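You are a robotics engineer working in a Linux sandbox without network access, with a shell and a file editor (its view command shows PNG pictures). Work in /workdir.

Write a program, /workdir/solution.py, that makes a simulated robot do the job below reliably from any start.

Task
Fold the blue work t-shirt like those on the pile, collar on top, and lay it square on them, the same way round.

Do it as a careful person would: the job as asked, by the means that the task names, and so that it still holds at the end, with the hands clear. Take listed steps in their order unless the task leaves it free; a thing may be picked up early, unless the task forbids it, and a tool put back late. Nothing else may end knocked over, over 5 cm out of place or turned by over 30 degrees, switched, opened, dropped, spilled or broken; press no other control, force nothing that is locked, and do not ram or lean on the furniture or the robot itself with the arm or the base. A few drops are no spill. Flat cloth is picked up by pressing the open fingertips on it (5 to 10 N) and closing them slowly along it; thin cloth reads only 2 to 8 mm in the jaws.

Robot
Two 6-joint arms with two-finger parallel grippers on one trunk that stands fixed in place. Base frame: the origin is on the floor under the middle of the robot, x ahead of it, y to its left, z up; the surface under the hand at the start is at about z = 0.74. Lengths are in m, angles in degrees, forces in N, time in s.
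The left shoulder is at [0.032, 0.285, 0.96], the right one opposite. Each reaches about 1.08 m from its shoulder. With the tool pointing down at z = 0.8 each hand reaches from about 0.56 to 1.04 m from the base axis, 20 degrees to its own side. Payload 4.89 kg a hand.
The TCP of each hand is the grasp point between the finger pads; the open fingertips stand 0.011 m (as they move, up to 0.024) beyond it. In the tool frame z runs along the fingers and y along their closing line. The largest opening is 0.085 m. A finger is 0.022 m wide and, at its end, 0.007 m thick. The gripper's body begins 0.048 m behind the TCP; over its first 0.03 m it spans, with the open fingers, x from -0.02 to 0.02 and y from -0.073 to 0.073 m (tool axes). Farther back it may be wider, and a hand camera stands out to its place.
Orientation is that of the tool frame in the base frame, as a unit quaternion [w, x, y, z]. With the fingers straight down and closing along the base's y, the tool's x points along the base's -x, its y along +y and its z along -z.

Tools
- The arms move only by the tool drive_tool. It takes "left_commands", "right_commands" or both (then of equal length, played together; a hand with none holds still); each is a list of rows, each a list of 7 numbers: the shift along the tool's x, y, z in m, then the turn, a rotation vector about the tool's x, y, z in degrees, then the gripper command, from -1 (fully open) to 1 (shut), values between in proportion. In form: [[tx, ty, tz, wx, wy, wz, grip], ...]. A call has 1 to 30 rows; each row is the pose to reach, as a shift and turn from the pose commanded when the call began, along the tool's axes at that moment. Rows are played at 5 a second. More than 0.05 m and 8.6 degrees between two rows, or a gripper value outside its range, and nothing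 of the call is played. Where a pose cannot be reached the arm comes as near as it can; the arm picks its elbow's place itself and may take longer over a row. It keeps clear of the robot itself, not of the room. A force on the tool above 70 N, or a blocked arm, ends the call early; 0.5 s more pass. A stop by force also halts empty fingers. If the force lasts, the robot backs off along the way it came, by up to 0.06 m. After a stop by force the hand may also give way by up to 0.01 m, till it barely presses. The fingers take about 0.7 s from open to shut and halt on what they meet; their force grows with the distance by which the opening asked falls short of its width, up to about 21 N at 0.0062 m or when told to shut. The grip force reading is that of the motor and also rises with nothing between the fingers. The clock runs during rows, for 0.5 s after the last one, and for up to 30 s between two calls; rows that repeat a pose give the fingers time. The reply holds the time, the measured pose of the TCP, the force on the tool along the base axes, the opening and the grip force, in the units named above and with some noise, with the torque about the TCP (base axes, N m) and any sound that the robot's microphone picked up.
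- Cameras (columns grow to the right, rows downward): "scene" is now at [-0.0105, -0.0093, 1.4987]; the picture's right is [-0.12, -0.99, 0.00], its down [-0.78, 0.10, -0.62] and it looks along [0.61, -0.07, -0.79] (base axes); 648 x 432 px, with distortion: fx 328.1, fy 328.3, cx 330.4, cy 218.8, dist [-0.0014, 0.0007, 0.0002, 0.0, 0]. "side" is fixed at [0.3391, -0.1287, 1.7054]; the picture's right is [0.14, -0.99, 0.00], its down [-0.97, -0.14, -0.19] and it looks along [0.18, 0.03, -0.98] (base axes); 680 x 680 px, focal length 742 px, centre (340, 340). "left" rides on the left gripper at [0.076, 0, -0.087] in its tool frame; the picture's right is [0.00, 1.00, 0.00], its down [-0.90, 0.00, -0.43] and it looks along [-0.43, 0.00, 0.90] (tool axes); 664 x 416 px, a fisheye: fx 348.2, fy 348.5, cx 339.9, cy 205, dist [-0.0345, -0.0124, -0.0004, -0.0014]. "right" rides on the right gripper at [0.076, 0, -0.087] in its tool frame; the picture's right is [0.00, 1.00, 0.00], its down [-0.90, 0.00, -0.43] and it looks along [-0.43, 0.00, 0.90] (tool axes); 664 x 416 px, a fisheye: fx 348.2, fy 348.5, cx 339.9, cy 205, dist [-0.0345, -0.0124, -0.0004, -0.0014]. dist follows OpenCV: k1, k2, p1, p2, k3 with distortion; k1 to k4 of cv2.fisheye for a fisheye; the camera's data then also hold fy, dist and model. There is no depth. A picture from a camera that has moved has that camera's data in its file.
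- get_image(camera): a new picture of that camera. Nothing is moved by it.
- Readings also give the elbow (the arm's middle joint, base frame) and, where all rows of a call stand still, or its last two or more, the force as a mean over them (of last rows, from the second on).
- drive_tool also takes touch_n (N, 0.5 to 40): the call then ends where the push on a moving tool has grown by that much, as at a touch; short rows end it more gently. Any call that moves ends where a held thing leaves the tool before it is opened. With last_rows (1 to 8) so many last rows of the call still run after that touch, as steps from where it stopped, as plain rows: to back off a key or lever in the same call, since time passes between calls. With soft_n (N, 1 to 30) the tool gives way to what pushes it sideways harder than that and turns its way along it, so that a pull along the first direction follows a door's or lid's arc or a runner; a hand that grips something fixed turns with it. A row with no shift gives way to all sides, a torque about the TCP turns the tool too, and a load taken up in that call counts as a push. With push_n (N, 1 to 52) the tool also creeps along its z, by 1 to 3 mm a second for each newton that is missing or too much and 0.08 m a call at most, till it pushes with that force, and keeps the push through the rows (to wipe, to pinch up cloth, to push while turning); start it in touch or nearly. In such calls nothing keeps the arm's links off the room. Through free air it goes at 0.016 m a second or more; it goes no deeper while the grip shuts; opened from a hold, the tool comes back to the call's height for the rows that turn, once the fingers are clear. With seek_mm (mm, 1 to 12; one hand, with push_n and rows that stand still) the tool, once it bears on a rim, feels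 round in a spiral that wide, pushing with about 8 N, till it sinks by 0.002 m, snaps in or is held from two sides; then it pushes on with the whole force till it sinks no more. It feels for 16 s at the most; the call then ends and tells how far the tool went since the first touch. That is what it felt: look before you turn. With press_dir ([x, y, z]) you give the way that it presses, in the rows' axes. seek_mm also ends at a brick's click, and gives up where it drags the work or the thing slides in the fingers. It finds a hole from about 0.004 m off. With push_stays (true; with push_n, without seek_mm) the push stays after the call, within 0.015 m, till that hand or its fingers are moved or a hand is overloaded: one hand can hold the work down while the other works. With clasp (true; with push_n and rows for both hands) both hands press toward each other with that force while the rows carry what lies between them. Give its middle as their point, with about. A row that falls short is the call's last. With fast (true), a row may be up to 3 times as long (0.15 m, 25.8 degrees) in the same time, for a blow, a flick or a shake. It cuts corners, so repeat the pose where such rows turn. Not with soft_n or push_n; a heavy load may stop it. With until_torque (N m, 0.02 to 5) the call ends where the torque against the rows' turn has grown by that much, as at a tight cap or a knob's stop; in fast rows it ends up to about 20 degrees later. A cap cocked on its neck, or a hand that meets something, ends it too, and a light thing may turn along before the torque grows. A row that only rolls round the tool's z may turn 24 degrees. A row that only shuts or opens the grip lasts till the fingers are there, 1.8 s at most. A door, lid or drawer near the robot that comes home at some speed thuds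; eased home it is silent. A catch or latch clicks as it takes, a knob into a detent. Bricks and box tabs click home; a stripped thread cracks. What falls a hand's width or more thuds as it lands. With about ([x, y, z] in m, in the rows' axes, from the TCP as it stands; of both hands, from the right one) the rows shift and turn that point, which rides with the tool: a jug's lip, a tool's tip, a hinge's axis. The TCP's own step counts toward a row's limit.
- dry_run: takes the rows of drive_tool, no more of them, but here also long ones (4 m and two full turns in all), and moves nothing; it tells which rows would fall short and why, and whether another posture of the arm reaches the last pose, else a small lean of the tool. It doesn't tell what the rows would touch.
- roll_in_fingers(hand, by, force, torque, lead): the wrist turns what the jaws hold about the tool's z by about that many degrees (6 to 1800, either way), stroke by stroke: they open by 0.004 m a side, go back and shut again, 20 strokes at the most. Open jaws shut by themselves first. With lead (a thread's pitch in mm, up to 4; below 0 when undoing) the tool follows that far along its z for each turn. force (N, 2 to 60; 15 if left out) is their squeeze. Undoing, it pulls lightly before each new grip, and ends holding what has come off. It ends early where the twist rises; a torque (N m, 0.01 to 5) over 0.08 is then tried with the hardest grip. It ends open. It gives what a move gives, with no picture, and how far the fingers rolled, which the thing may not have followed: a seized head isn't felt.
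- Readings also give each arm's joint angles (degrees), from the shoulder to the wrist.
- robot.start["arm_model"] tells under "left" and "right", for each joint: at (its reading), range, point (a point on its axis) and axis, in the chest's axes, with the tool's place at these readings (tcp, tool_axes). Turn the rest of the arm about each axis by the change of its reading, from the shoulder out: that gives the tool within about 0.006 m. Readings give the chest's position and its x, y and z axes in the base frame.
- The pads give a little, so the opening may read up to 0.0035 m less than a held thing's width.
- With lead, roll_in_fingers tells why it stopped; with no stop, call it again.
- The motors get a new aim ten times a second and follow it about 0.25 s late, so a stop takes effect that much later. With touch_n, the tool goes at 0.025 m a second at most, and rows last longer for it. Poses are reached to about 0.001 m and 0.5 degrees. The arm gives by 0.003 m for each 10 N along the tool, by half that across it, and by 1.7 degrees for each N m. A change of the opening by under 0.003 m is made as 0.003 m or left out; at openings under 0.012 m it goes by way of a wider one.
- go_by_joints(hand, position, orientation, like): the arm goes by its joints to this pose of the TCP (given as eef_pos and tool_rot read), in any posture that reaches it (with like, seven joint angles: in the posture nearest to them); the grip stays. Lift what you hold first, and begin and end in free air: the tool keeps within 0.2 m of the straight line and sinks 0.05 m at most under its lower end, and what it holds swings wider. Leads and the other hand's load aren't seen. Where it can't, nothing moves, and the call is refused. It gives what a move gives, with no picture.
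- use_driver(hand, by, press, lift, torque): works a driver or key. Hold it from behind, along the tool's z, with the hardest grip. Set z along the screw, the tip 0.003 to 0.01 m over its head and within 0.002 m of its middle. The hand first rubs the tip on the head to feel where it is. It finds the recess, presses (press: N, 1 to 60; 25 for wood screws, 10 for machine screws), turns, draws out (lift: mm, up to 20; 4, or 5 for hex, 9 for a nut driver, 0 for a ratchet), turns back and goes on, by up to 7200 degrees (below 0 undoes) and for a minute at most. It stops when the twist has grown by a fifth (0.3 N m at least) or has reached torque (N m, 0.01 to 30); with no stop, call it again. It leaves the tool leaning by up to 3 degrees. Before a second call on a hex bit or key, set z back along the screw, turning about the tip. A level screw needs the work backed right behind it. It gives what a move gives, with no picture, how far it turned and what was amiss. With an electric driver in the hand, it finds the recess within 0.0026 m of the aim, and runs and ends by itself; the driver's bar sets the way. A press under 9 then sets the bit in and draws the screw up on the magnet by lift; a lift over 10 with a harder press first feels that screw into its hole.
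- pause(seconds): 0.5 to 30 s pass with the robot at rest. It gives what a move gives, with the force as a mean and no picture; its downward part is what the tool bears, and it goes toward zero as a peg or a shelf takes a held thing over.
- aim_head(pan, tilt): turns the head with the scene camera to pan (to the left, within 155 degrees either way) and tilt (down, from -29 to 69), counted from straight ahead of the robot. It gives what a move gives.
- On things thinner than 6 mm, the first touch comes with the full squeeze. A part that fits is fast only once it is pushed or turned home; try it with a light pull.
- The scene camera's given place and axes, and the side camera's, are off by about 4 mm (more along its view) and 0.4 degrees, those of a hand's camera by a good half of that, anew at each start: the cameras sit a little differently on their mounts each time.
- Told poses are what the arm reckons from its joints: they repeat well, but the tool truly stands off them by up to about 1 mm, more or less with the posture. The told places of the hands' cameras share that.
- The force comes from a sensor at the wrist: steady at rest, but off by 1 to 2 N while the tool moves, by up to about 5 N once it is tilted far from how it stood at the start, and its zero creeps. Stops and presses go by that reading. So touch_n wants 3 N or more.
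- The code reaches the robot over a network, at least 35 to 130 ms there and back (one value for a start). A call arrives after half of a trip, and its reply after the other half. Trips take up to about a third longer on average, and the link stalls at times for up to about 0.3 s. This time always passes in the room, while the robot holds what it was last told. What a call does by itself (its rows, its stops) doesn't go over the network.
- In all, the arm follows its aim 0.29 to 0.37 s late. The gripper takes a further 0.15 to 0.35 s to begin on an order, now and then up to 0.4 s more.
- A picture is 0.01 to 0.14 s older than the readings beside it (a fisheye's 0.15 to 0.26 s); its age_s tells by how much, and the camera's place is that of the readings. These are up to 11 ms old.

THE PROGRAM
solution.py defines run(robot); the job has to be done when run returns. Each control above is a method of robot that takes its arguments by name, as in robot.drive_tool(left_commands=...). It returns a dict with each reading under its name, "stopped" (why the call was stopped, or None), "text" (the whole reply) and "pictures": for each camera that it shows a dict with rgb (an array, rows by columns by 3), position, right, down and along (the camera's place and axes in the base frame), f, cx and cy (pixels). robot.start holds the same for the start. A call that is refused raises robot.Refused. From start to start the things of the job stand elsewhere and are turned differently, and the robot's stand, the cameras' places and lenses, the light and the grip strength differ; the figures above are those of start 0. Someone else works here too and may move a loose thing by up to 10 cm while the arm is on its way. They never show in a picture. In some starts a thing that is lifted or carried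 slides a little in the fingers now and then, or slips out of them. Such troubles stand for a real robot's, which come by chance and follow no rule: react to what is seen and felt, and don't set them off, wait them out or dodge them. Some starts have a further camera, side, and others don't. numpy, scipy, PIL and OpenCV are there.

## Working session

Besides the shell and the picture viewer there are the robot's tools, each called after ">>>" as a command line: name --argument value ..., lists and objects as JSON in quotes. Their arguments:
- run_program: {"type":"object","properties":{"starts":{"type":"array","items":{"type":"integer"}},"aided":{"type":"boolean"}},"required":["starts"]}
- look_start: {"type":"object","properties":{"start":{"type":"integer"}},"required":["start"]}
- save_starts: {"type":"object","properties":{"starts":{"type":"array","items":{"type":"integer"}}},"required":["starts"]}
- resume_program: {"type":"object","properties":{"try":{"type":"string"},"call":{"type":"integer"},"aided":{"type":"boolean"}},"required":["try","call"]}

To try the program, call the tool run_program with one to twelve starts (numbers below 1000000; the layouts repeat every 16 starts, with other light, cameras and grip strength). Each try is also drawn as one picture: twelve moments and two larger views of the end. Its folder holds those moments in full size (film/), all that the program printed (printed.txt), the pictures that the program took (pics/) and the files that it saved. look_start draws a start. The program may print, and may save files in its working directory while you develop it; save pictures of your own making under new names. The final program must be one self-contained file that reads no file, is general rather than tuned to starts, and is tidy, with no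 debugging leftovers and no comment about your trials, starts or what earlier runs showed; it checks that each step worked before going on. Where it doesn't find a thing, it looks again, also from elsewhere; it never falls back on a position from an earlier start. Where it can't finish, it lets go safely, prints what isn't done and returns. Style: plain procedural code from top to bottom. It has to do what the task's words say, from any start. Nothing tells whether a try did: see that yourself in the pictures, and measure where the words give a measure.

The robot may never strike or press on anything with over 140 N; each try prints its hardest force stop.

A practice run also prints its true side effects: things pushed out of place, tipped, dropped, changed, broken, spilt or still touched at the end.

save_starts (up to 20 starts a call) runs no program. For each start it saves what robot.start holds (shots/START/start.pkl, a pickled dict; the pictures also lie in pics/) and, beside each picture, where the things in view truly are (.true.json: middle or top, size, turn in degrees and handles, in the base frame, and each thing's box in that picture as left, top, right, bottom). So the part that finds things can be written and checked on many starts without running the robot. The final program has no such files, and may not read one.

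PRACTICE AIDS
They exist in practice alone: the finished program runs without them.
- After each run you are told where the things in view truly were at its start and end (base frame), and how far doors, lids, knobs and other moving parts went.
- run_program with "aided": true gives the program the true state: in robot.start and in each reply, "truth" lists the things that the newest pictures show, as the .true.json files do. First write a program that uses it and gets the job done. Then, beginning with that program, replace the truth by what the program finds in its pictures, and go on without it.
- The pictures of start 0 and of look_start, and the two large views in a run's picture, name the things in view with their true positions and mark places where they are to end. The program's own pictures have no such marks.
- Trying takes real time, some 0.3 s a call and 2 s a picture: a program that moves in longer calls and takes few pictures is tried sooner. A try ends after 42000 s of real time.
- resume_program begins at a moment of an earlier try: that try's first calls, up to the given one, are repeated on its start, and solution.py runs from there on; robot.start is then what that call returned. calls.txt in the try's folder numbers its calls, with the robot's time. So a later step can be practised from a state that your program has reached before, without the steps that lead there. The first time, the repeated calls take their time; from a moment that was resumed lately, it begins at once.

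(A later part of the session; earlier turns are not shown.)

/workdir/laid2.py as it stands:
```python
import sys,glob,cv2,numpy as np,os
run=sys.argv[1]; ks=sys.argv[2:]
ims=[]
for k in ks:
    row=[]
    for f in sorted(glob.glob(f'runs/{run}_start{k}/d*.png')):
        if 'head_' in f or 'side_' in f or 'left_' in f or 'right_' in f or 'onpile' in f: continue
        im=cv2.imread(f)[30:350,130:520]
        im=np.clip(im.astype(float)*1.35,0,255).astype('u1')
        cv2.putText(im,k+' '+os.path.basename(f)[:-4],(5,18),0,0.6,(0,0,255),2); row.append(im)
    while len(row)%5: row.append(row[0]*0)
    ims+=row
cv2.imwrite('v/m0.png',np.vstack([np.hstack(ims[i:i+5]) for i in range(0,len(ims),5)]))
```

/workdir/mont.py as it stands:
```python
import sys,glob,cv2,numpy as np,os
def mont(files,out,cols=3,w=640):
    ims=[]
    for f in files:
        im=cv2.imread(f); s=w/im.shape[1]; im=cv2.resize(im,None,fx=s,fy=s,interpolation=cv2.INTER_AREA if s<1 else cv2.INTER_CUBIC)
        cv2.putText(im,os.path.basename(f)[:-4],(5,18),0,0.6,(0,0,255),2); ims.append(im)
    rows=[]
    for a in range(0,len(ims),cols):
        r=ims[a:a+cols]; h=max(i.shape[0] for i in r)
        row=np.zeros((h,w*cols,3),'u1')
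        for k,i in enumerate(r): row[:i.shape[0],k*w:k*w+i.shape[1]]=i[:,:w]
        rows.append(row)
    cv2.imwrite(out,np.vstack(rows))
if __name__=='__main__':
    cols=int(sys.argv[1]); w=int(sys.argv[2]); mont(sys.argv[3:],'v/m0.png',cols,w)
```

View /workdir/v/m0.png

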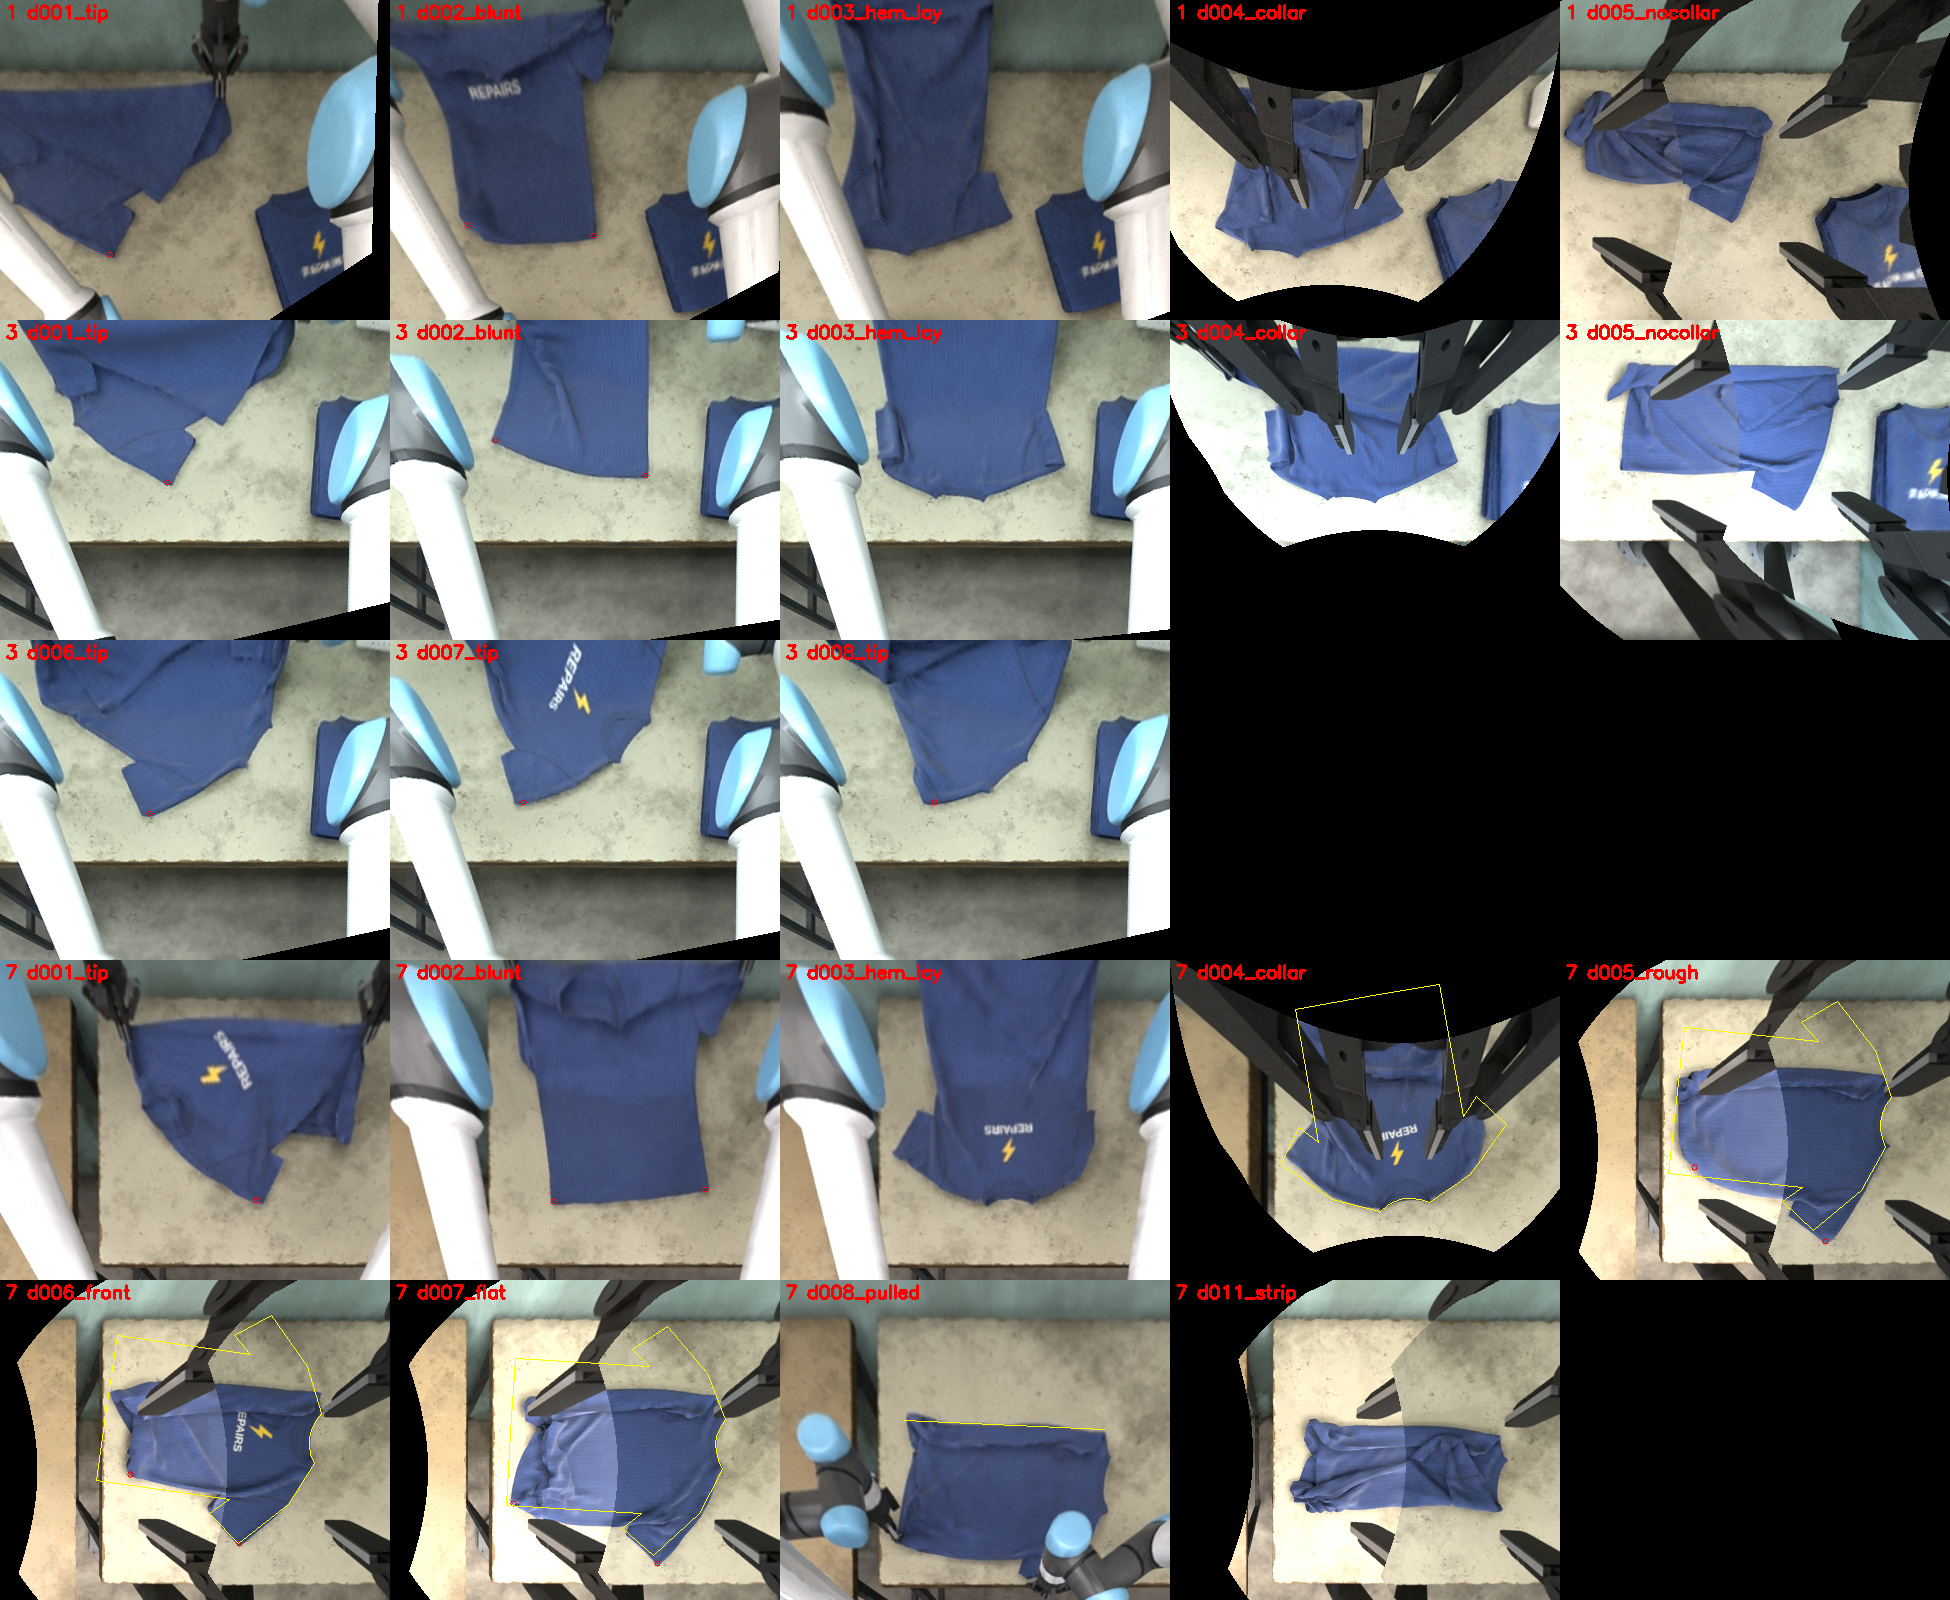

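```bash
cd /workdir; python3 laid2.py 014 5 6 14
```

```text
(no output)
```

View /workdir/v/m0.png

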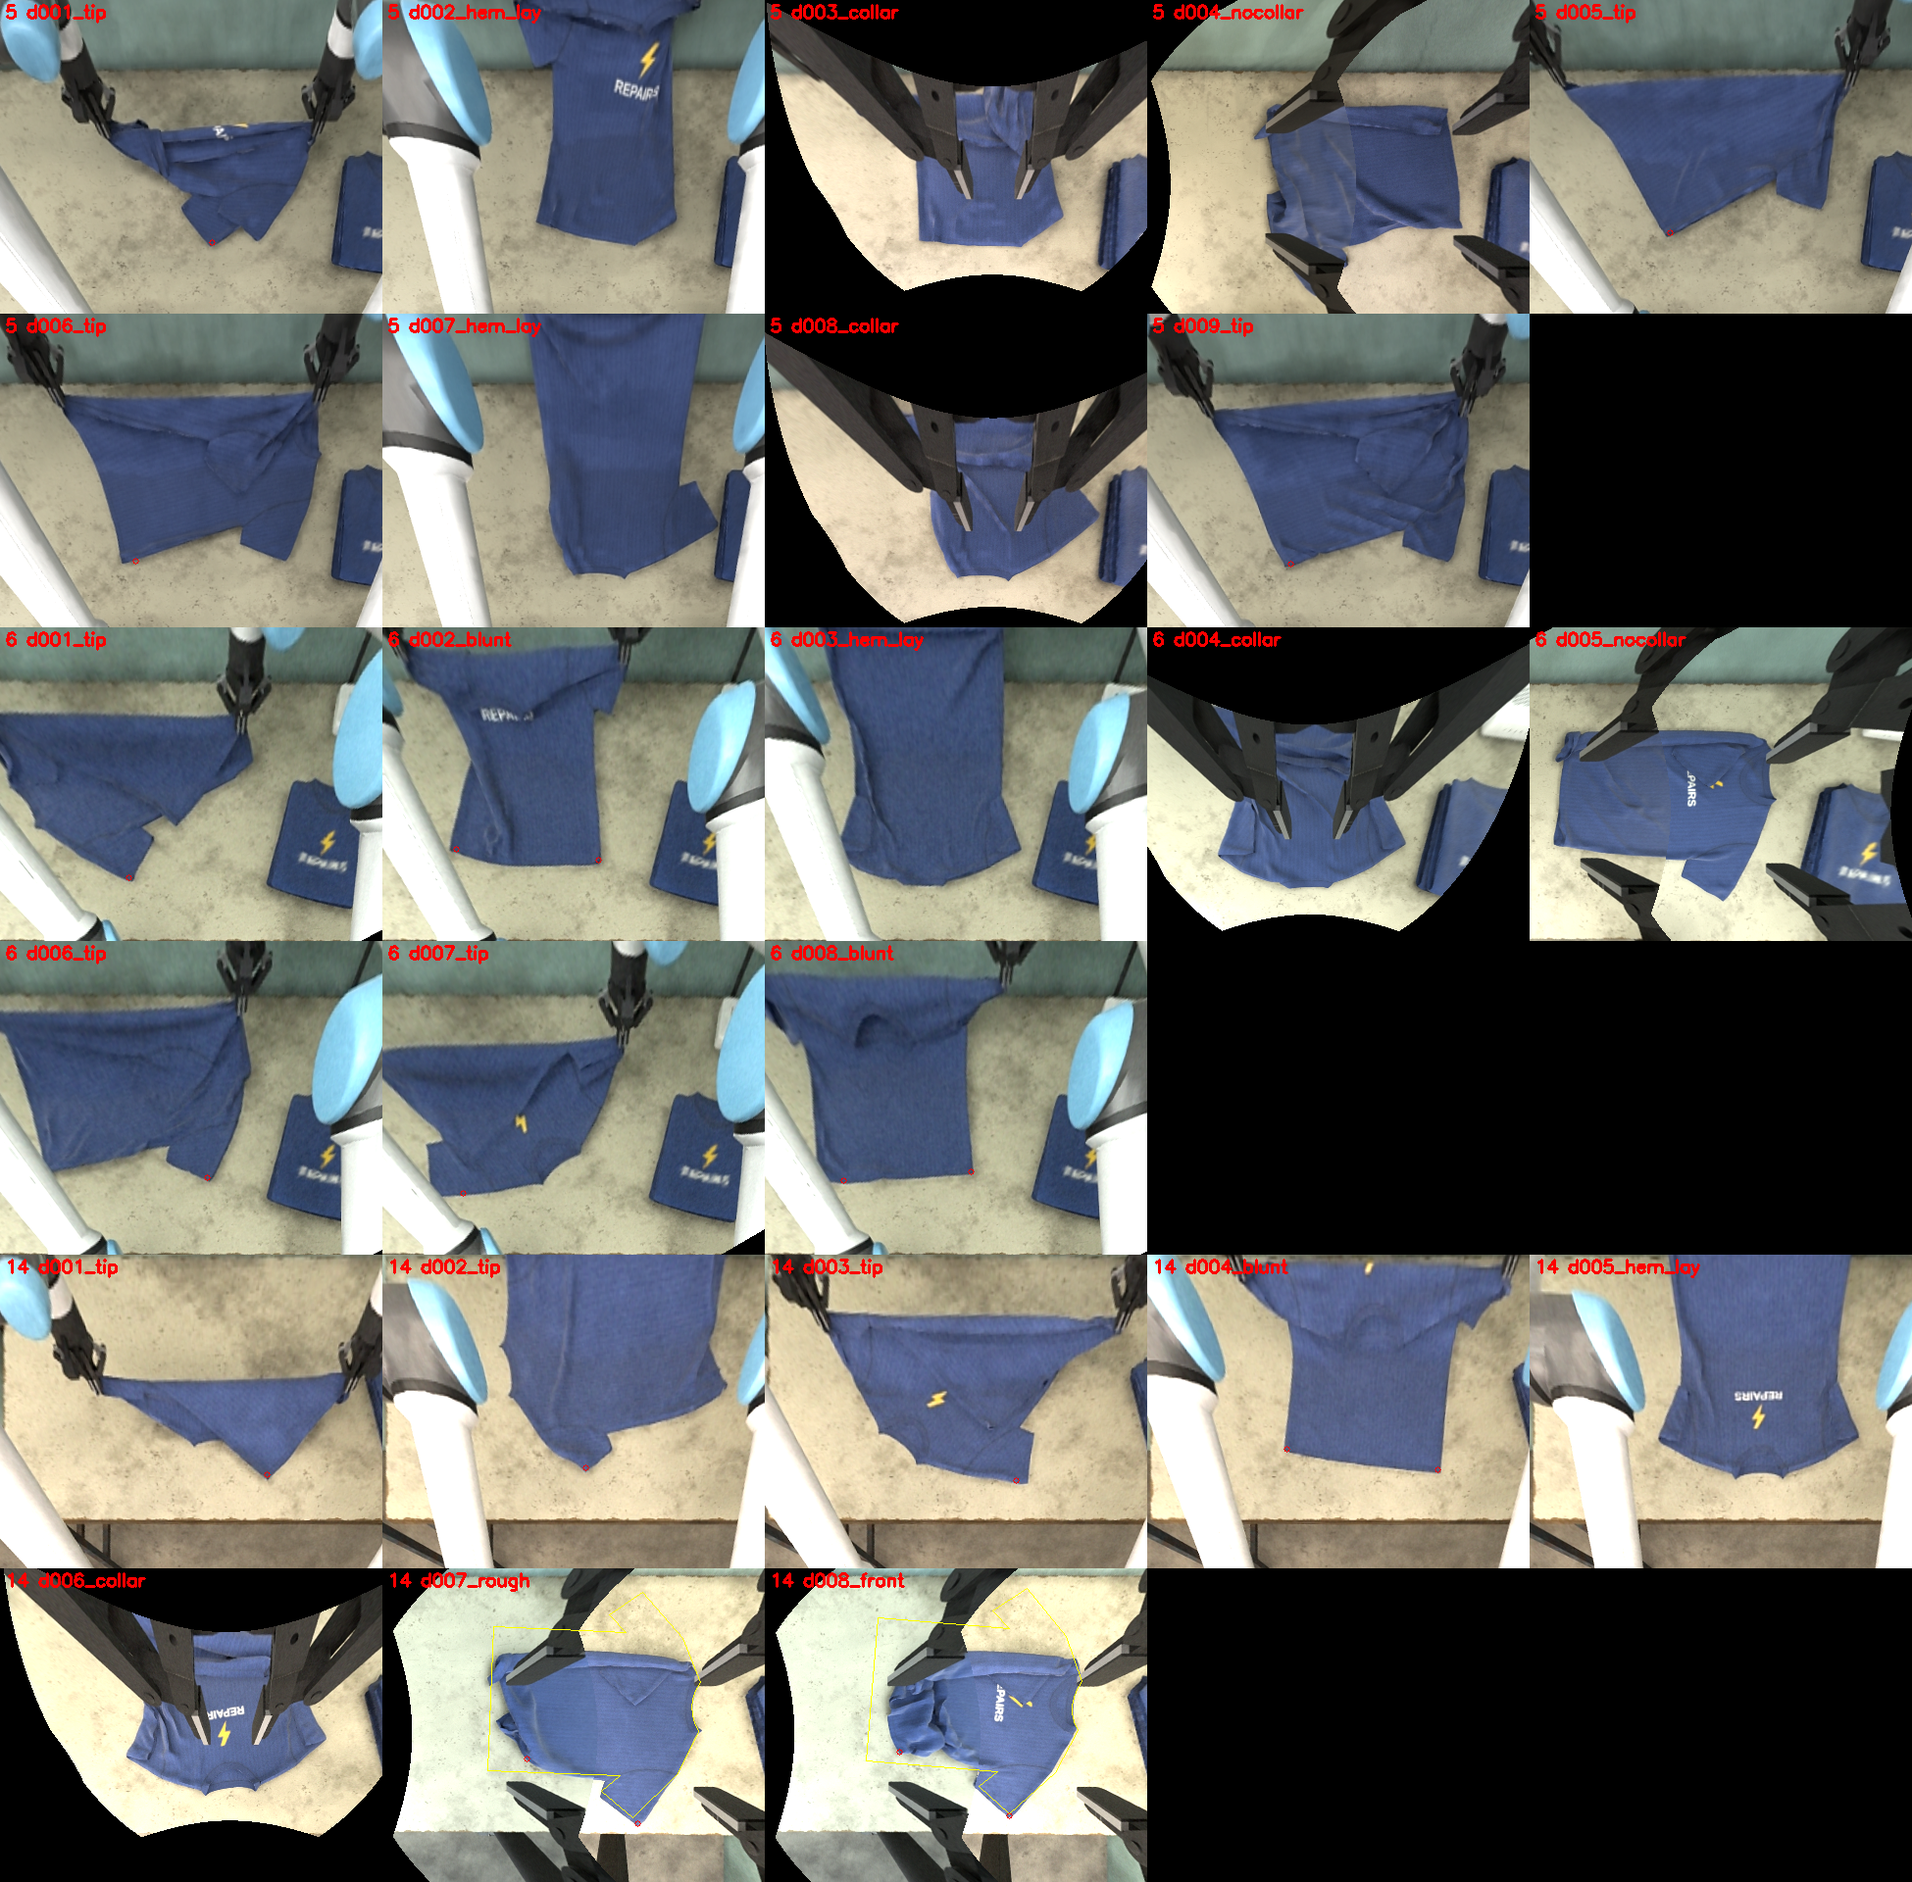

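```bash
cd /workdir; python3 laid2.py 014 8 9 11 13; python3 -c "
import cv2
im=cv2.imread('v/m0.png'); print(im.shape); cv2.imwrite('v/m0.png',cv2.resize(im,None,fx=0.72,fy=0.72,interpolation=cv2.INTER_AREA))"
```

```text
(2560, 1950, 3)
```

View /workdir/v/m0.png

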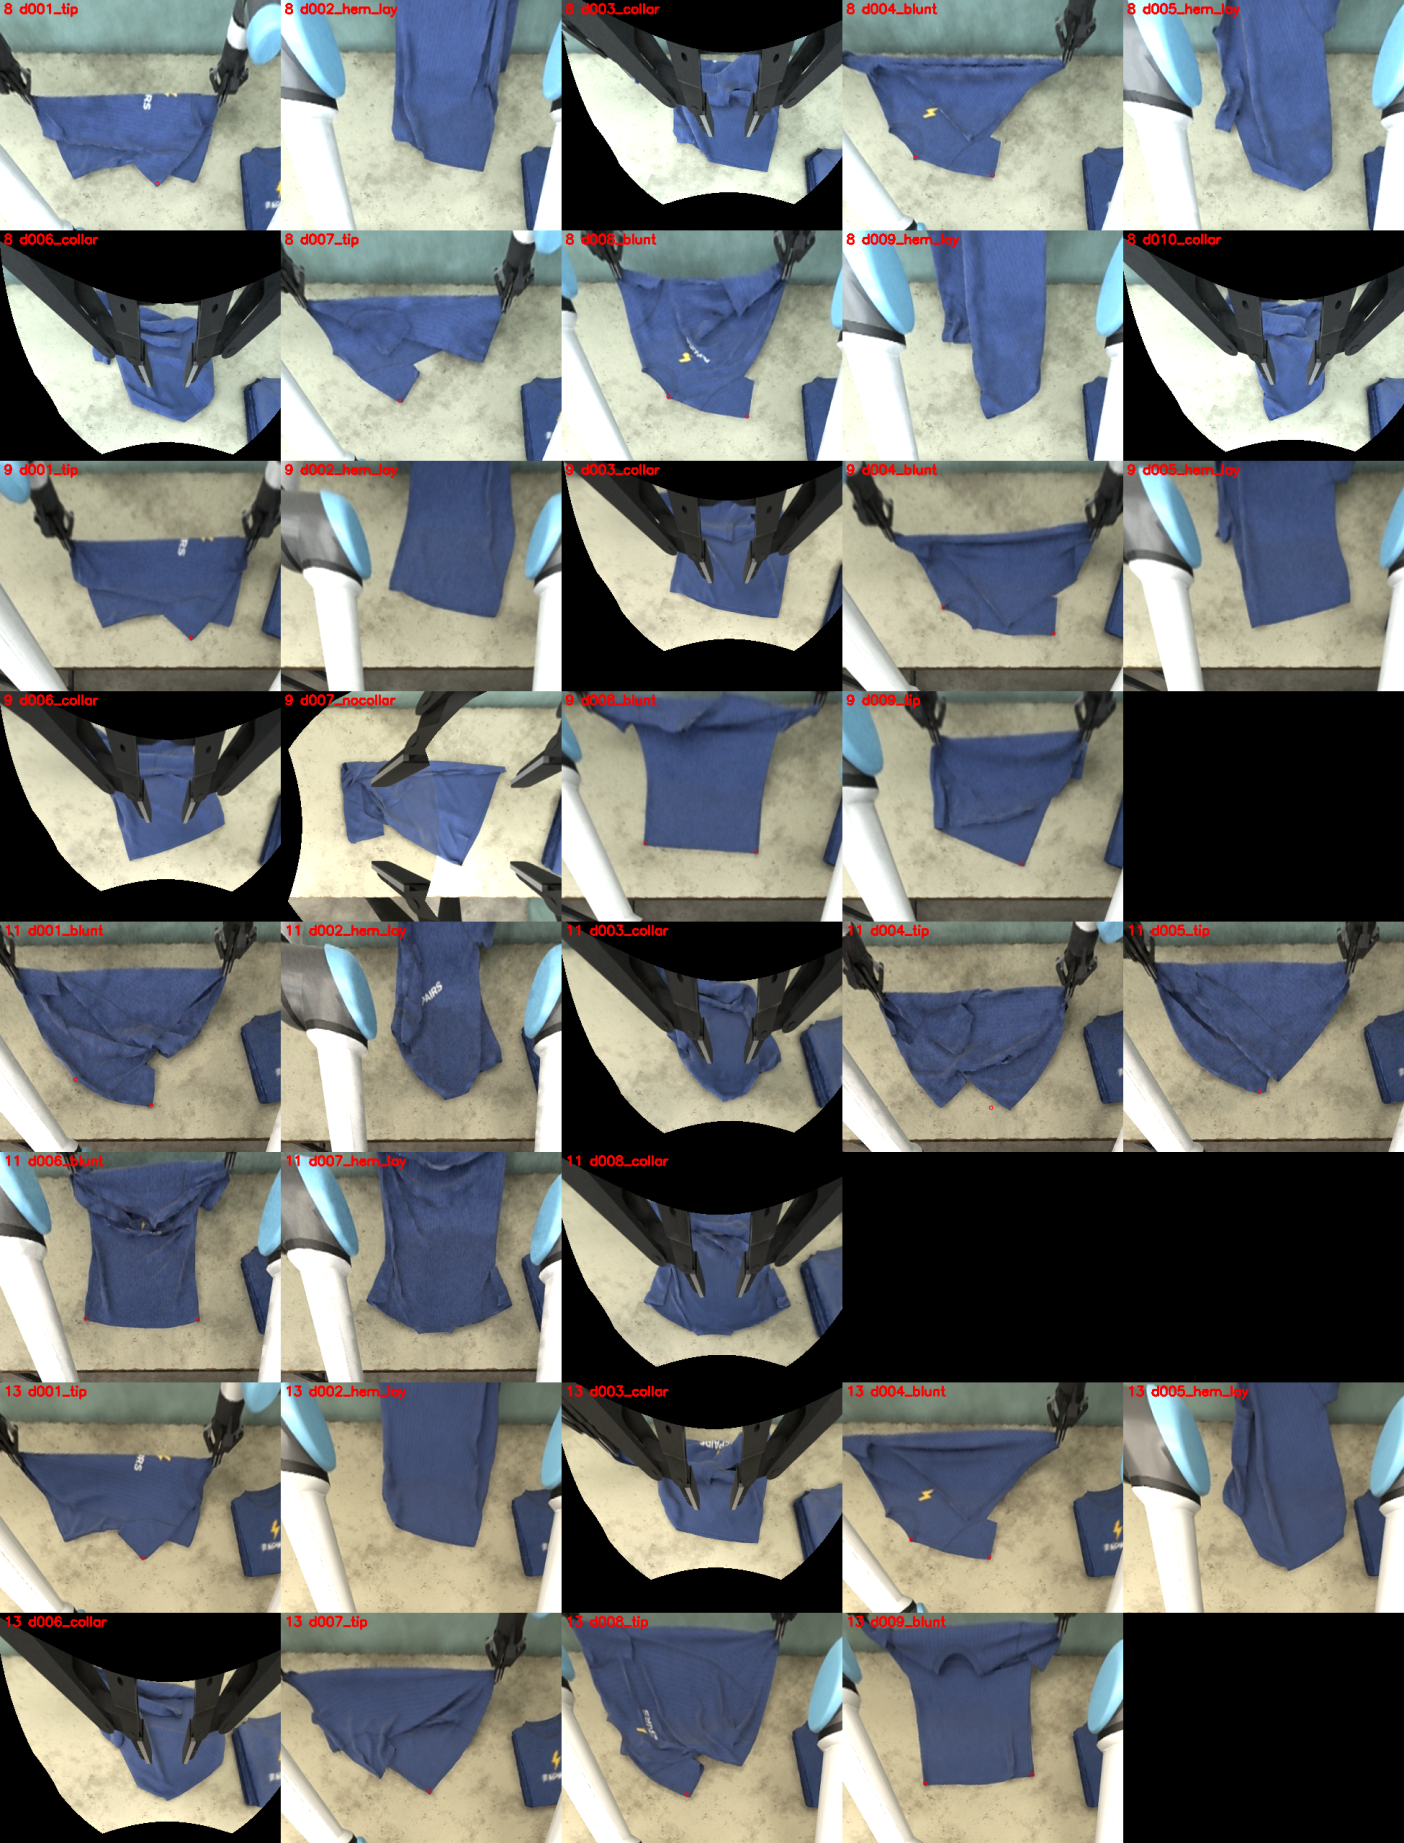

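```bash
cd /workdir; grep -n -B6 -A3 "101\|force" runs/014_start6/log.txt | grep -v truth | cut -c1-260 | grep -B8 -A3 ">>" | head -40; echo; grep -n -A40 "^side " runs/014_start2/log.txt | grep -v "^.*truth s" | cut -c1-250; grep -n "truth s" runs/014_start2/log.txt | tail -8 | cut -c1-250
```

```text
51-   pic 15 left
52-target left [0.594, 0.24] [0.0, -1.0] 0.045 -> [0.578, 0.229] [0.027, -1.0]
53-t=39.2 n=5 real=43 | l [0.579 0.229 0.765] F[-1.4, -0.3, 7.8] w=0.0407 | r [ 0.552 -0.079  1.24 ] F[0.1, 0.2, -0.9] w=0.0041
54-t=40.9 n=2 real=45 | l [0.578 0.229 0.766] F[0.4, -1.5, 11.2] w=0.0052 | r [ 0.552 -0.079  1.24 ] F[0.2, 0.2, -1.1] w=0.0041
55-t=44.1 n=13 real=85 | l [0.505 0.568 1.394] F[0.4, -1.3, -0.3] w=0.0037 | r [ 0.5   -0.073  1.4  ] F[0.0, 0.9, -0.6] w=0.0041
56:   >> stopped in row 2 (left hand): the force on the tool changed by as much as was asked; the commanded pose now lies on the row's line, as far along as the tool got
57-t=46.1 n=6 real=46 | l [0.503 0.592 1.397] F[-0.4, -4.0, -1.1] w=0.0037 | r [ 0.5   -0.098  1.4  ] F[0.4, 2.8, -0.5] w=0.0041
59-   pic 16 scene
--
68-   pic 18 right
69-target right [0.442, 0.304] [1.0, 0.0] 0.045 -> [0.451, 0.313] [0.959, 0.282]
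70-t=59.4 n=6 real=57 | l [0.766 0.655 0.877] F[-0.4, -0.6, 0.0] w=0.0037 | r [0.452 0.314 0.765] F[-0.3, -1.6, 6.5] w=0.04
71-t=61.0 n=2 real=52 | l [0.766 0.655 0.878] F[-0.5, -0.2, 0.2] w=0.0037 | r [0.452 0.314 0.766] F[0.1, -0.8, 9.8] w=0.0041
72-t=64.4 n=13 real=103 | l [0.502 0.402 1.401] F[0.0, -0.9, -1.0] w=0.0037 | r [ 0.503 -0.073  1.395] F[0.0, 0.5, -0.8] w=0.0041
73:   >> stopped in row 3 (left hand): the force on the tool changed by as much as was asked; the commanded pose now lies on the row's line, as far along as the tool got
74-t=67.0 n=10 real=73 | l [0.502 0.443 1.4  ] F[-0.4, -3.3, -0.3] w=0.0037 | r [ 0.502 -0.114  1.397] F[0.2, 2.7, -0.5] w=0.0037
76-   pic 19 scene
--
87-   pic 22 right
88-target left [0.528, 0.471] [0.707, -0.707] 0.045 -> [0.532, 0.47] [0.549, -0.836]
89-target right [0.496, 0.036] [0.707, 0.707] 0.045 -> [0.492, 0.045] [0.678, 0.735]
90-t=80.9 n=5 real=19 | l [0.533 0.471 0.765] F[-0.7, 0.0, 7.3] w=0.04 | r [0.492 0.045 0.765] F[0.3, -0.9, 7.2] w=0.04
91-t=83.2 n=2 real=58 | l [0.532 0.47  0.766] F[-1.9, -1.1, 14.6] w=0.0107 | r [0.492 0.046 0.766] F[-0.4, 1.4, 11.8] w=0.0033
92-t=86.1 n=11 real=73 | l [0.5   0.35  1.394] F[-0.6, -0.4, -0.5] w=0.0044 | r [ 0.499 -0.07   1.396] F[0.4, 0.0, -0.7] w=0.003
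93:   >> stopped in row 2 (left hand): the force on the tool changed by as much as was asked; the commanded pose now lies on the row's line, as far along as the tool got
94-t=88.0 n=11 real=36 | l [0.5   0.372 1.395] F[-0.1, -2.8, -0.7] w=0.0048 | r [ 0.498 -0.092  1.396] F[0.9, 2.8, -0.3] w=0.0033
96-   pic 23 scene
--
109-   pic 26 right
110-target right [0.461, 0.364] [0.94, 0.342] 0 -> [0.453, 0.361] [0.94, 0.342]
111-t=104.4 n=5 real=41 | l [0.813 0.516 0.841] F[-0.1, -0.6, -0.3] w=0.0044 | r [0.456 0.36  0.766] F[-1.2, 0.0, 5.1] w=0.0403
112-t=106.0 n=2 real=40 | l [0.813 0.516 0.841] F[-0.2, -0.5, -0.3] w=0.0044 | r [0.457 0.36  0.768] F[0.0, 1.0, 8.8] w=0.0044
113-t=109.2 n=13 real=75 | l [0.499 0.486 1.399] F[-0.3, -0.8, -0.5] w=0.0044 | r [ 0.502 -0.069  1.397] F[-0.2, 0.1, -0.7] w=0.0041
114:   >> stopped in row 3 (left hand): the force on the tool changed by as much as was asked; the commanded pose now lies on the row's line, as far along as the tool got
115-t=112.0 n=8 real=52 | l [0.5  0.53 1.4 ] F[0.3, -3.1, 0.1] w=0.0048 | r [ 0.501 -0.114  1.398] F[0.2, 2.1, -0.4] w=0.0044
117-   pic 27 scene
--
150-   pic 35 left
151-target left [0.556, 0.329] [0.0, -1.0] 0.045 -> [0.543, 0.322] [0.115, -0.993]
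152-t=152.2 n=5 real=45 | l [0.544 0.322 0.766] F[-0.9, -0.3, 13.2] w=0.0411 | r [ 0.551 -0.079  1.167] F[0.0, -0.3, -0.9] w=0.003

173:side [0.717, -0.238, 88.921] faults [0.039, 0.028, -0.004] face False
174-t=187.5 n=9 real=2 | l [0.497 0.443 0.882] F[0.5, 0.0, 0.2] w=0.0449 | r [ 0.345 -0.07   0.882] F[0.6, 0.1, -0.9] w=0.0452
175-   truth right [[0.51, 0.442, 0.742], [0.774, 0.436, 0.753], [0.745, -0.072, 0.752], [0.363, -0.087, 0.742]] [0.717, -0.22, 0.742] 0.77 0.769
176-   pic 39 right
177-   truth left [[0.51, 0.442, 0.742], [0.774, 0.436, 0.753], [0.745, -0.072, 0.752], [0.363, -0.087, 0.742]] [0.717, -0.22, 0.742] 0.77 0.769
178-   pic 40 left
179-target right [0.345, -0.07] [1.0, -0.019] 0.03 -> [0.363, -0.067] [0.994, 0.107]
180-target left [0.497, 0.444] [0.694, -0.72] 0.03 -> [0.506, 0.428] [0.595, -0.804]
181-t=189.4 n=5 real=18 | l [0.507 0.429 0.764] F[-0.4, -0.3, 6.9] w=0.0405 | r [ 0.364 -0.067  0.764] F[-1.1, -1.0, 6.8] w=0.0399
182-t=191.8 n=2 real=61 | l [0.506 0.428 0.766] F[1.5, -0.4, 9.8] w=0.0032 | r [ 0.364 -0.066  0.766] F[0.3, 0.9, 9.5] w=0.0036
183-t=193.6 n=5 real=50 | l [0.392 0.435 0.777] F[0.5, -1.1, 0.3] w=0.0032 | r [ 0.251 -0.071  0.776] F[1.0, -0.1, -1.1] w=0.0036
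185-   pic 41 scene
186-far fold [0.769, 0.092] 88.603 fit [0.604, -0.235, 88.921] reach {'left': np.float64(0.10095076157466731), 'right': np.float64(0.23115821250344365)}
187-t=200.0 n=22 real=143 | l [0.596 0.431 0.781] F[-0.6, -1.0, 0.4] w=0.0032 | r [ 0.713 -0.082  0.782] F[-0.5, 0.1, 0.3] w=0.0036
189-   pic 42 scene
190-t=203.1 n=3 real=55 | l [0.596 0.431 0.82 ] F[0.0, -0.5, 0.2] w=0.0304 | r [ 0.713 -0.082  0.82 ] F[0.5, 0.0, -1.1] w=0.0304
191-t=205.8 n=10 real=18 | l [0.635 0.384 1.01 ] F[-0.1, -1.2, 0.0] w=0.0852 | r [ 0.625 -0.077  1.011] F[0.2, 0.0, -0.8] w=0.0852
192-   truth right [[0.602, 0.436, 0.763], [0.673, 0.435, 0.754], [0.64, -0.067, 0.748], [0.71, -0.103, 0.764]] [0.612, -0.213, 0.742] 0.46 0.777
193-   pic 43 right
194-   truth left [[0.602, 0.436, 0.763], [0.673, 0.435, 0.754], [0.64, -0.067, 0.748], [0.71, -0.103, 0.764]] [0.612, -0.213, 0.742] 0.46 0.777
195-   pic 44 left
196-strip side 1 [(0.07, 0.104), (0.12, 0.103), (0.16, 0.103), (0.21, 0.105), (0.25, 0.105), (0.46, 0.114), (0.49, 0.118), (0.53, 0.12), (0.56, 0.12), (0.6, 0.12)]
197-strip side -1 [(0.07, -0.133), (0.12, -0.139), (0.16, -0.14), (0.21, -0.14), (0.25, -0.137), (0.48, -0.134), (0.52, -0.134), (0.55, -0.134), (0.59, -0.131)]
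198-strip [0.642, -0.232, 90.218] length 0.676 width 0.247
199-t=209.4 n=10 real=2 | l [ 0.548 -0.218  0.883] F[0.5, -0.4, 0.1] w=0.0452 | r [ 0.733 -0.217  0.884] F[0.5, 0.2, -0.1] w=0.0452
200-   truth left [[0.602, 0.436, 0.763], [0.673, 0.435, 0.754], [0.64, -0.067, 0.748], [0.71, -0.103, 0.764]] [0.612, -0.213, 0.742] 0.46 0.777
201-   pic 45 left
202-   truth right [[0.602, 0.436, 0.763], [0.673, 0.435, 0.754], [0.64, -0.067, 0.748], [0.71, -0.103, 0.764]] [0.612, -0.213, 0.742] 0.46 0.777
203-   pic 46 right
204-target left [0.548, -0.217] [-0.004, 1.0] 0 -> [0.548, -0.208] [-0.004, 1.0]
205-target right [0.725, -0.216] [-0.004, 1.0] 0 -> [0.725, -0.2] [-0.004, 1.0]
206-t=211.4 n=5 real=25 | l [ 0.548 -0.208  0.766] F[-1.0, 0.3, 7.7] w=0.0364 | r [ 0.732 -0.2    0.768] F[-1.5, -0.8, 8.0] w=0.036
207-t=213.4 n=2 real=66 | l [ 0.548 -0.207  0.767] F[0.3, 3.6, 13.3] w=0.0 | r [ 0.735 -0.2    0.768] F[-0.1, 0.9, 10.1] w=0.0024
208-TROUBLE the chest was not folded
210-   pic 47 scene
211-t=217.5 n=1 real=77 | l [ 0.548 -0.207  0.768] F[-0.4, -1.2, -0.7] w=0.0449 | r [ 0.735 -0.2    0.769] F[0.3, 0.2, 0.1] w=0.0449
212-t=221.7 n=13 real=23 | l [0.422 0.62  1.04 ] F[-1.0, 0.2, 0.4] w=0.0449 | r [ 0.418 -0.401  1.045] F[0.3, -0.2, -0.6] w=0.0449
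120:   truth scene [[0.536, -0.242, 0.849], [0.535, 0.224, 0.826], [0.503, 0.278, 1.351], [0.494, -0.247, 1.365]] [0.502, 0.155, 1.36] 0.11 1.39
124:   truth scene [[0.467, -0.217, 0.742], [0.468, 0.271, 0.742], [0.911, 0.305, 0.867], [0.901, -0.221, 0.878]] [0.905, 0.179, 0.874] 0.66 0.9
140:   truth scene [[0.479, -0.245, 1.381], [0.489, 0.245, 1.375], [0.492, 0.201, 0.802], [0.512, -0.267, 0.835]] [0.499, -0.019, 0.742] 0.09 1.391
144:   truth scene [[0.939, -0.224, 0.966], [0.942, 0.255, 0.967], [0.518, 0.222, 0.755], [0.673, -0.275, 0.743]] [0.454, -0.032, 0.742] 0.71 0.981
161:   truth scene [[0.531, 0.293, 0.924], [0.489, 0.355, 1.382], [0.459, -0.199, 1.243], [0.52, -0.216, 0.847]] [0.494, -0.342, 1.203] 0.1 1.387
184:   truth scene [[0.388, 0.441, 0.752], [0.671, 0.434, 0.754], [0.635, -0.065, 0.752], [0.247, -0.078, 0.746]] [0.607, -0.212, 0.742] 0.76 0.771
188:   truth scene [[0.591, 0.437, 0.756], [0.673, 0.435, 0.754], [0.641, -0.067, 0.748], [0.708, -0.091, 0.752]] [0.612, -0.213, 0.742] 0.46 0.775
209:   truth scene [[0.636, 0.438, 0.751], [0.676, 0.435, 0.754], [0.637, -0.075, 0.749], [0.705, -0.109, 0.764]] [0.616, -0.222, 0.744] 0.47 0.777
```

```bash
cd /workdir; cat real.py; ls runs/014_start2/pics | tail -24 | tr '\n' ' '; python3 - <<'E'
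import cv2,glob,numpy as np
fs=sorted(glob.glob('runs/014_start2/pics/*.png'))
print(fs[-14:])
E
```

```text
"""load real pictures of a try for offline checks"""
import pickle,glob,json,cv2,numpy as np,os
def load():
    G={}; exec(''.join(open('/workdir/dev/'+f+'.py').read() for f in 'core shape survey grip spread fold'.split()),G); G['note']=lambda *a:None; return G
def pic(G,run,n):
    f=glob.glob(f'{run}/p{n:03d}_*.pkl')[0]; d=pickle.load(open(f,'rb')); S=G['S']; S.update(now=d['now'],pile=d['pile'],bench=d['bench'],jaw={})
    cam=d['camera']; js=sorted(glob.glob(f'{run}/pics/*_{cam}.json')); js=[j for j in js if 'true' not in j]
    k=sum(1 for g in glob.glob(f'{run}/p*_{cam}.pkl') if os.path.basename(g)<os.path.basename(f)); j=js[k]
    c=json.load(open(j)); c['rgb']=cv2.imread(j[:-4]+'png')[...,::-1].copy()
    assert np.allclose(c['position'],d['pos'],atol=2e-3),(j,c['position'],d['pos'])
    os.makedirs('/tmp/junk',exist_ok=True); w=os.getcwd(); os.chdir('/tmp/junk')
    for a in('position','right','down','along'): c[a]=np.array(c[a])
    p=G['picture'](cam,{'pictures':{cam:c}}); os.chdir(w); return p,d
131_left.json 131_left.png 133_right.json 133_right.png 134_left.json 134_left.png 140_scene.json 140_scene.png 143_scene.json 143_scene.png 144_side.json 144_side.png 147_right.json 147_right.png 148_left.json 148_left.png 150_left.json 150_left.png 151_right.json 151_right.png 156_scene.json 156_scene.png 157_side.json 157_side.png ['runs/014_start2/pics/124_scene.png', 'runs/014_start2/pics/130_right.png', 'runs/014_start2/pics/131_left.png', 'runs/014_start2/pics/133_right.png', 'runs/014_start2/pics/134_left.png', 'runs/014_start2/pics/140_scene.png', 'runs/014_start2/pics/143_scene.png', 'runs/014_start2/pics/144_side.png', 'runs/014_start2/pics/147_right.png',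 'runs/014_start2/pics/148_left.png', 'runs/014_start2/pics/150_left.png', 'runs/014_start2/pics/151_right.png', 'runs/014_start2/pics/156_scene.png', 'runs/014_start2/pics/157_side.png']
```

```bash
cd /workdir; python3 - <<'E'
import re,glob,numpy as np,ast
for k in [0,1,2,3,5,6,7,8,9,11,13,14]:
    hem=[];nk=[];sl=[];ns=[]
    for f in glob.glob(f'runs/01[1-4]_start{k}/log.txt'):
        for l in open(f):
            m=re.match(r'\s+truth \w+ (\[\[.*\]\]) (\[.*?\]) ',l)
            if not m: continue
            c=np.array(ast.literal_eval(m[1])); n=np.array(ast.literal_eval(m[2]))
            if c[:2,2].max()<0.747: hem.append(round(np.linalg.norm(c[0]-c[1]),3))
            for i in (0,1):
                if c[i,2]<0.747 and n[2]<0.747: nk.append(round(np.linalg.norm(c[i]-n),3))
            for i in (2,3):
                if c[i,2]<0.747 and n[2]<0.747: ns.append(round(np.linalg.norm(c[i]-n),3))
    f=lambda a:[float(x) for x in sorted(set(a))[::-1][:5]]
    print(k,'hem',f(hem),'neck-hem',f(nk),'neck-sleeve',f(ns))
E
grep -n -i "force on\|above 70\|stopped" runs/014_start6/log.txt | grep -v "as was asked" | cut -c1-300
```

```text
0 hem [0.463, 0.46, 0.351, 0.308, 0.302] neck-hem [0.681, 0.67, 0.666, 0.643, 0.64] neck-sleeve [0.385, 0.377, 0.374, 0.373, 0.372]
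1 hem [0.46, 0.459, 0.451, 0.441, 0.394] neck-hem [0.681, 0.528, 0.481, 0.48, 0.465] neck-sleeve [0.38, 0.377, 0.376, 0.375, 0.371]
2 hem [0.488, 0.426, 0.392, 0.365, 0.303] neck-hem [0.695, 0.694, 0.69, 0.687, 0.684] neck-sleeve [0.384, 0.38, 0.378, 0.374, 0.373]
3 hem [0.48, 0.474, 0.33, 0.217, 0.208] neck-hem [0.702, 0.692, 0.634, 0.617, 0.535] neck-sleeve [0.383, 0.379, 0.376, 0.374, 0.371]
5 hem [0.405, 0.398, 0.356, 0.198, 0.196] neck-hem [0.664, 0.657, 0.65, 0.625, 0.586] neck-sleeve [0.38, 0.379, 0.378, 0.372, 0.371]
6 hem [0.454, 0.453, 0.444, 0.443, 0.357] neck-hem [0.702, 0.692, 0.55, 0.534, 0.532] neck-sleeve [0.386, 0.384, 0.382, 0.377, 0.372]
7 hem [0.39, 0.379, 0.24, 0.138] neck-hem [0.61, 0.601, 0.6, 0.585, 0.509] neck-sleeve [0.375, 0.372, 0.365, 0.359, 0.34]
8 hem [0.372, 0.371, 0.37, 0.343, 0.342] neck-hem [0.718, 0.663, 0.457, 0.366, 0.364] neck-sleeve [0.382, 0.381, 0.377, 0.371, 0.367]
9 hem [0.448, 0.442, 0.441, 0.438, 0.428] neck-hem [0.598, 0.597, 0.579, 0.55, 0.521] neck-sleeve [0.373, 0.372, 0.362, 0.361, 0.355]
11 hem [0.455, 0.449, 0.448, 0.427, 0.406] neck-hem [0.7, 0.594, 0.584, 0.565, 0.559] neck-sleeve [0.359, 0.358, 0.355, 0.34, 0.331]
13 hem [0.463, 0.46, 0.368, 0.367, 0.228] neck-hem [0.637, 0.63, 0.587, 0.55, 0.54] neck-sleeve [0.373, 0.372, 0.371, 0.37, 0.366]
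14 hem [0.484, 0.481, 0.474, 0.473, 0.261] neck-hem [0.693, 0.689, 0.654, 0.645, 0.623] neck-sleeve [0.385, 0.381, 0.38, 0.378, 0.377]
187:   >> stops so far: 1, the hardest at 101 N / stopped in row 2 (left hand): the force on the tool passed its limit at 101 N (the readings are from after the stop); the commanded pose is now the measured one
```

```bash
cd /workdir; python3 mont.py 2 900 runs/014_start2/pics/{130_right,131_left,147_right,148_left}.png; ls v | head
```

```text
m0.png
m1.png
m2.png
```

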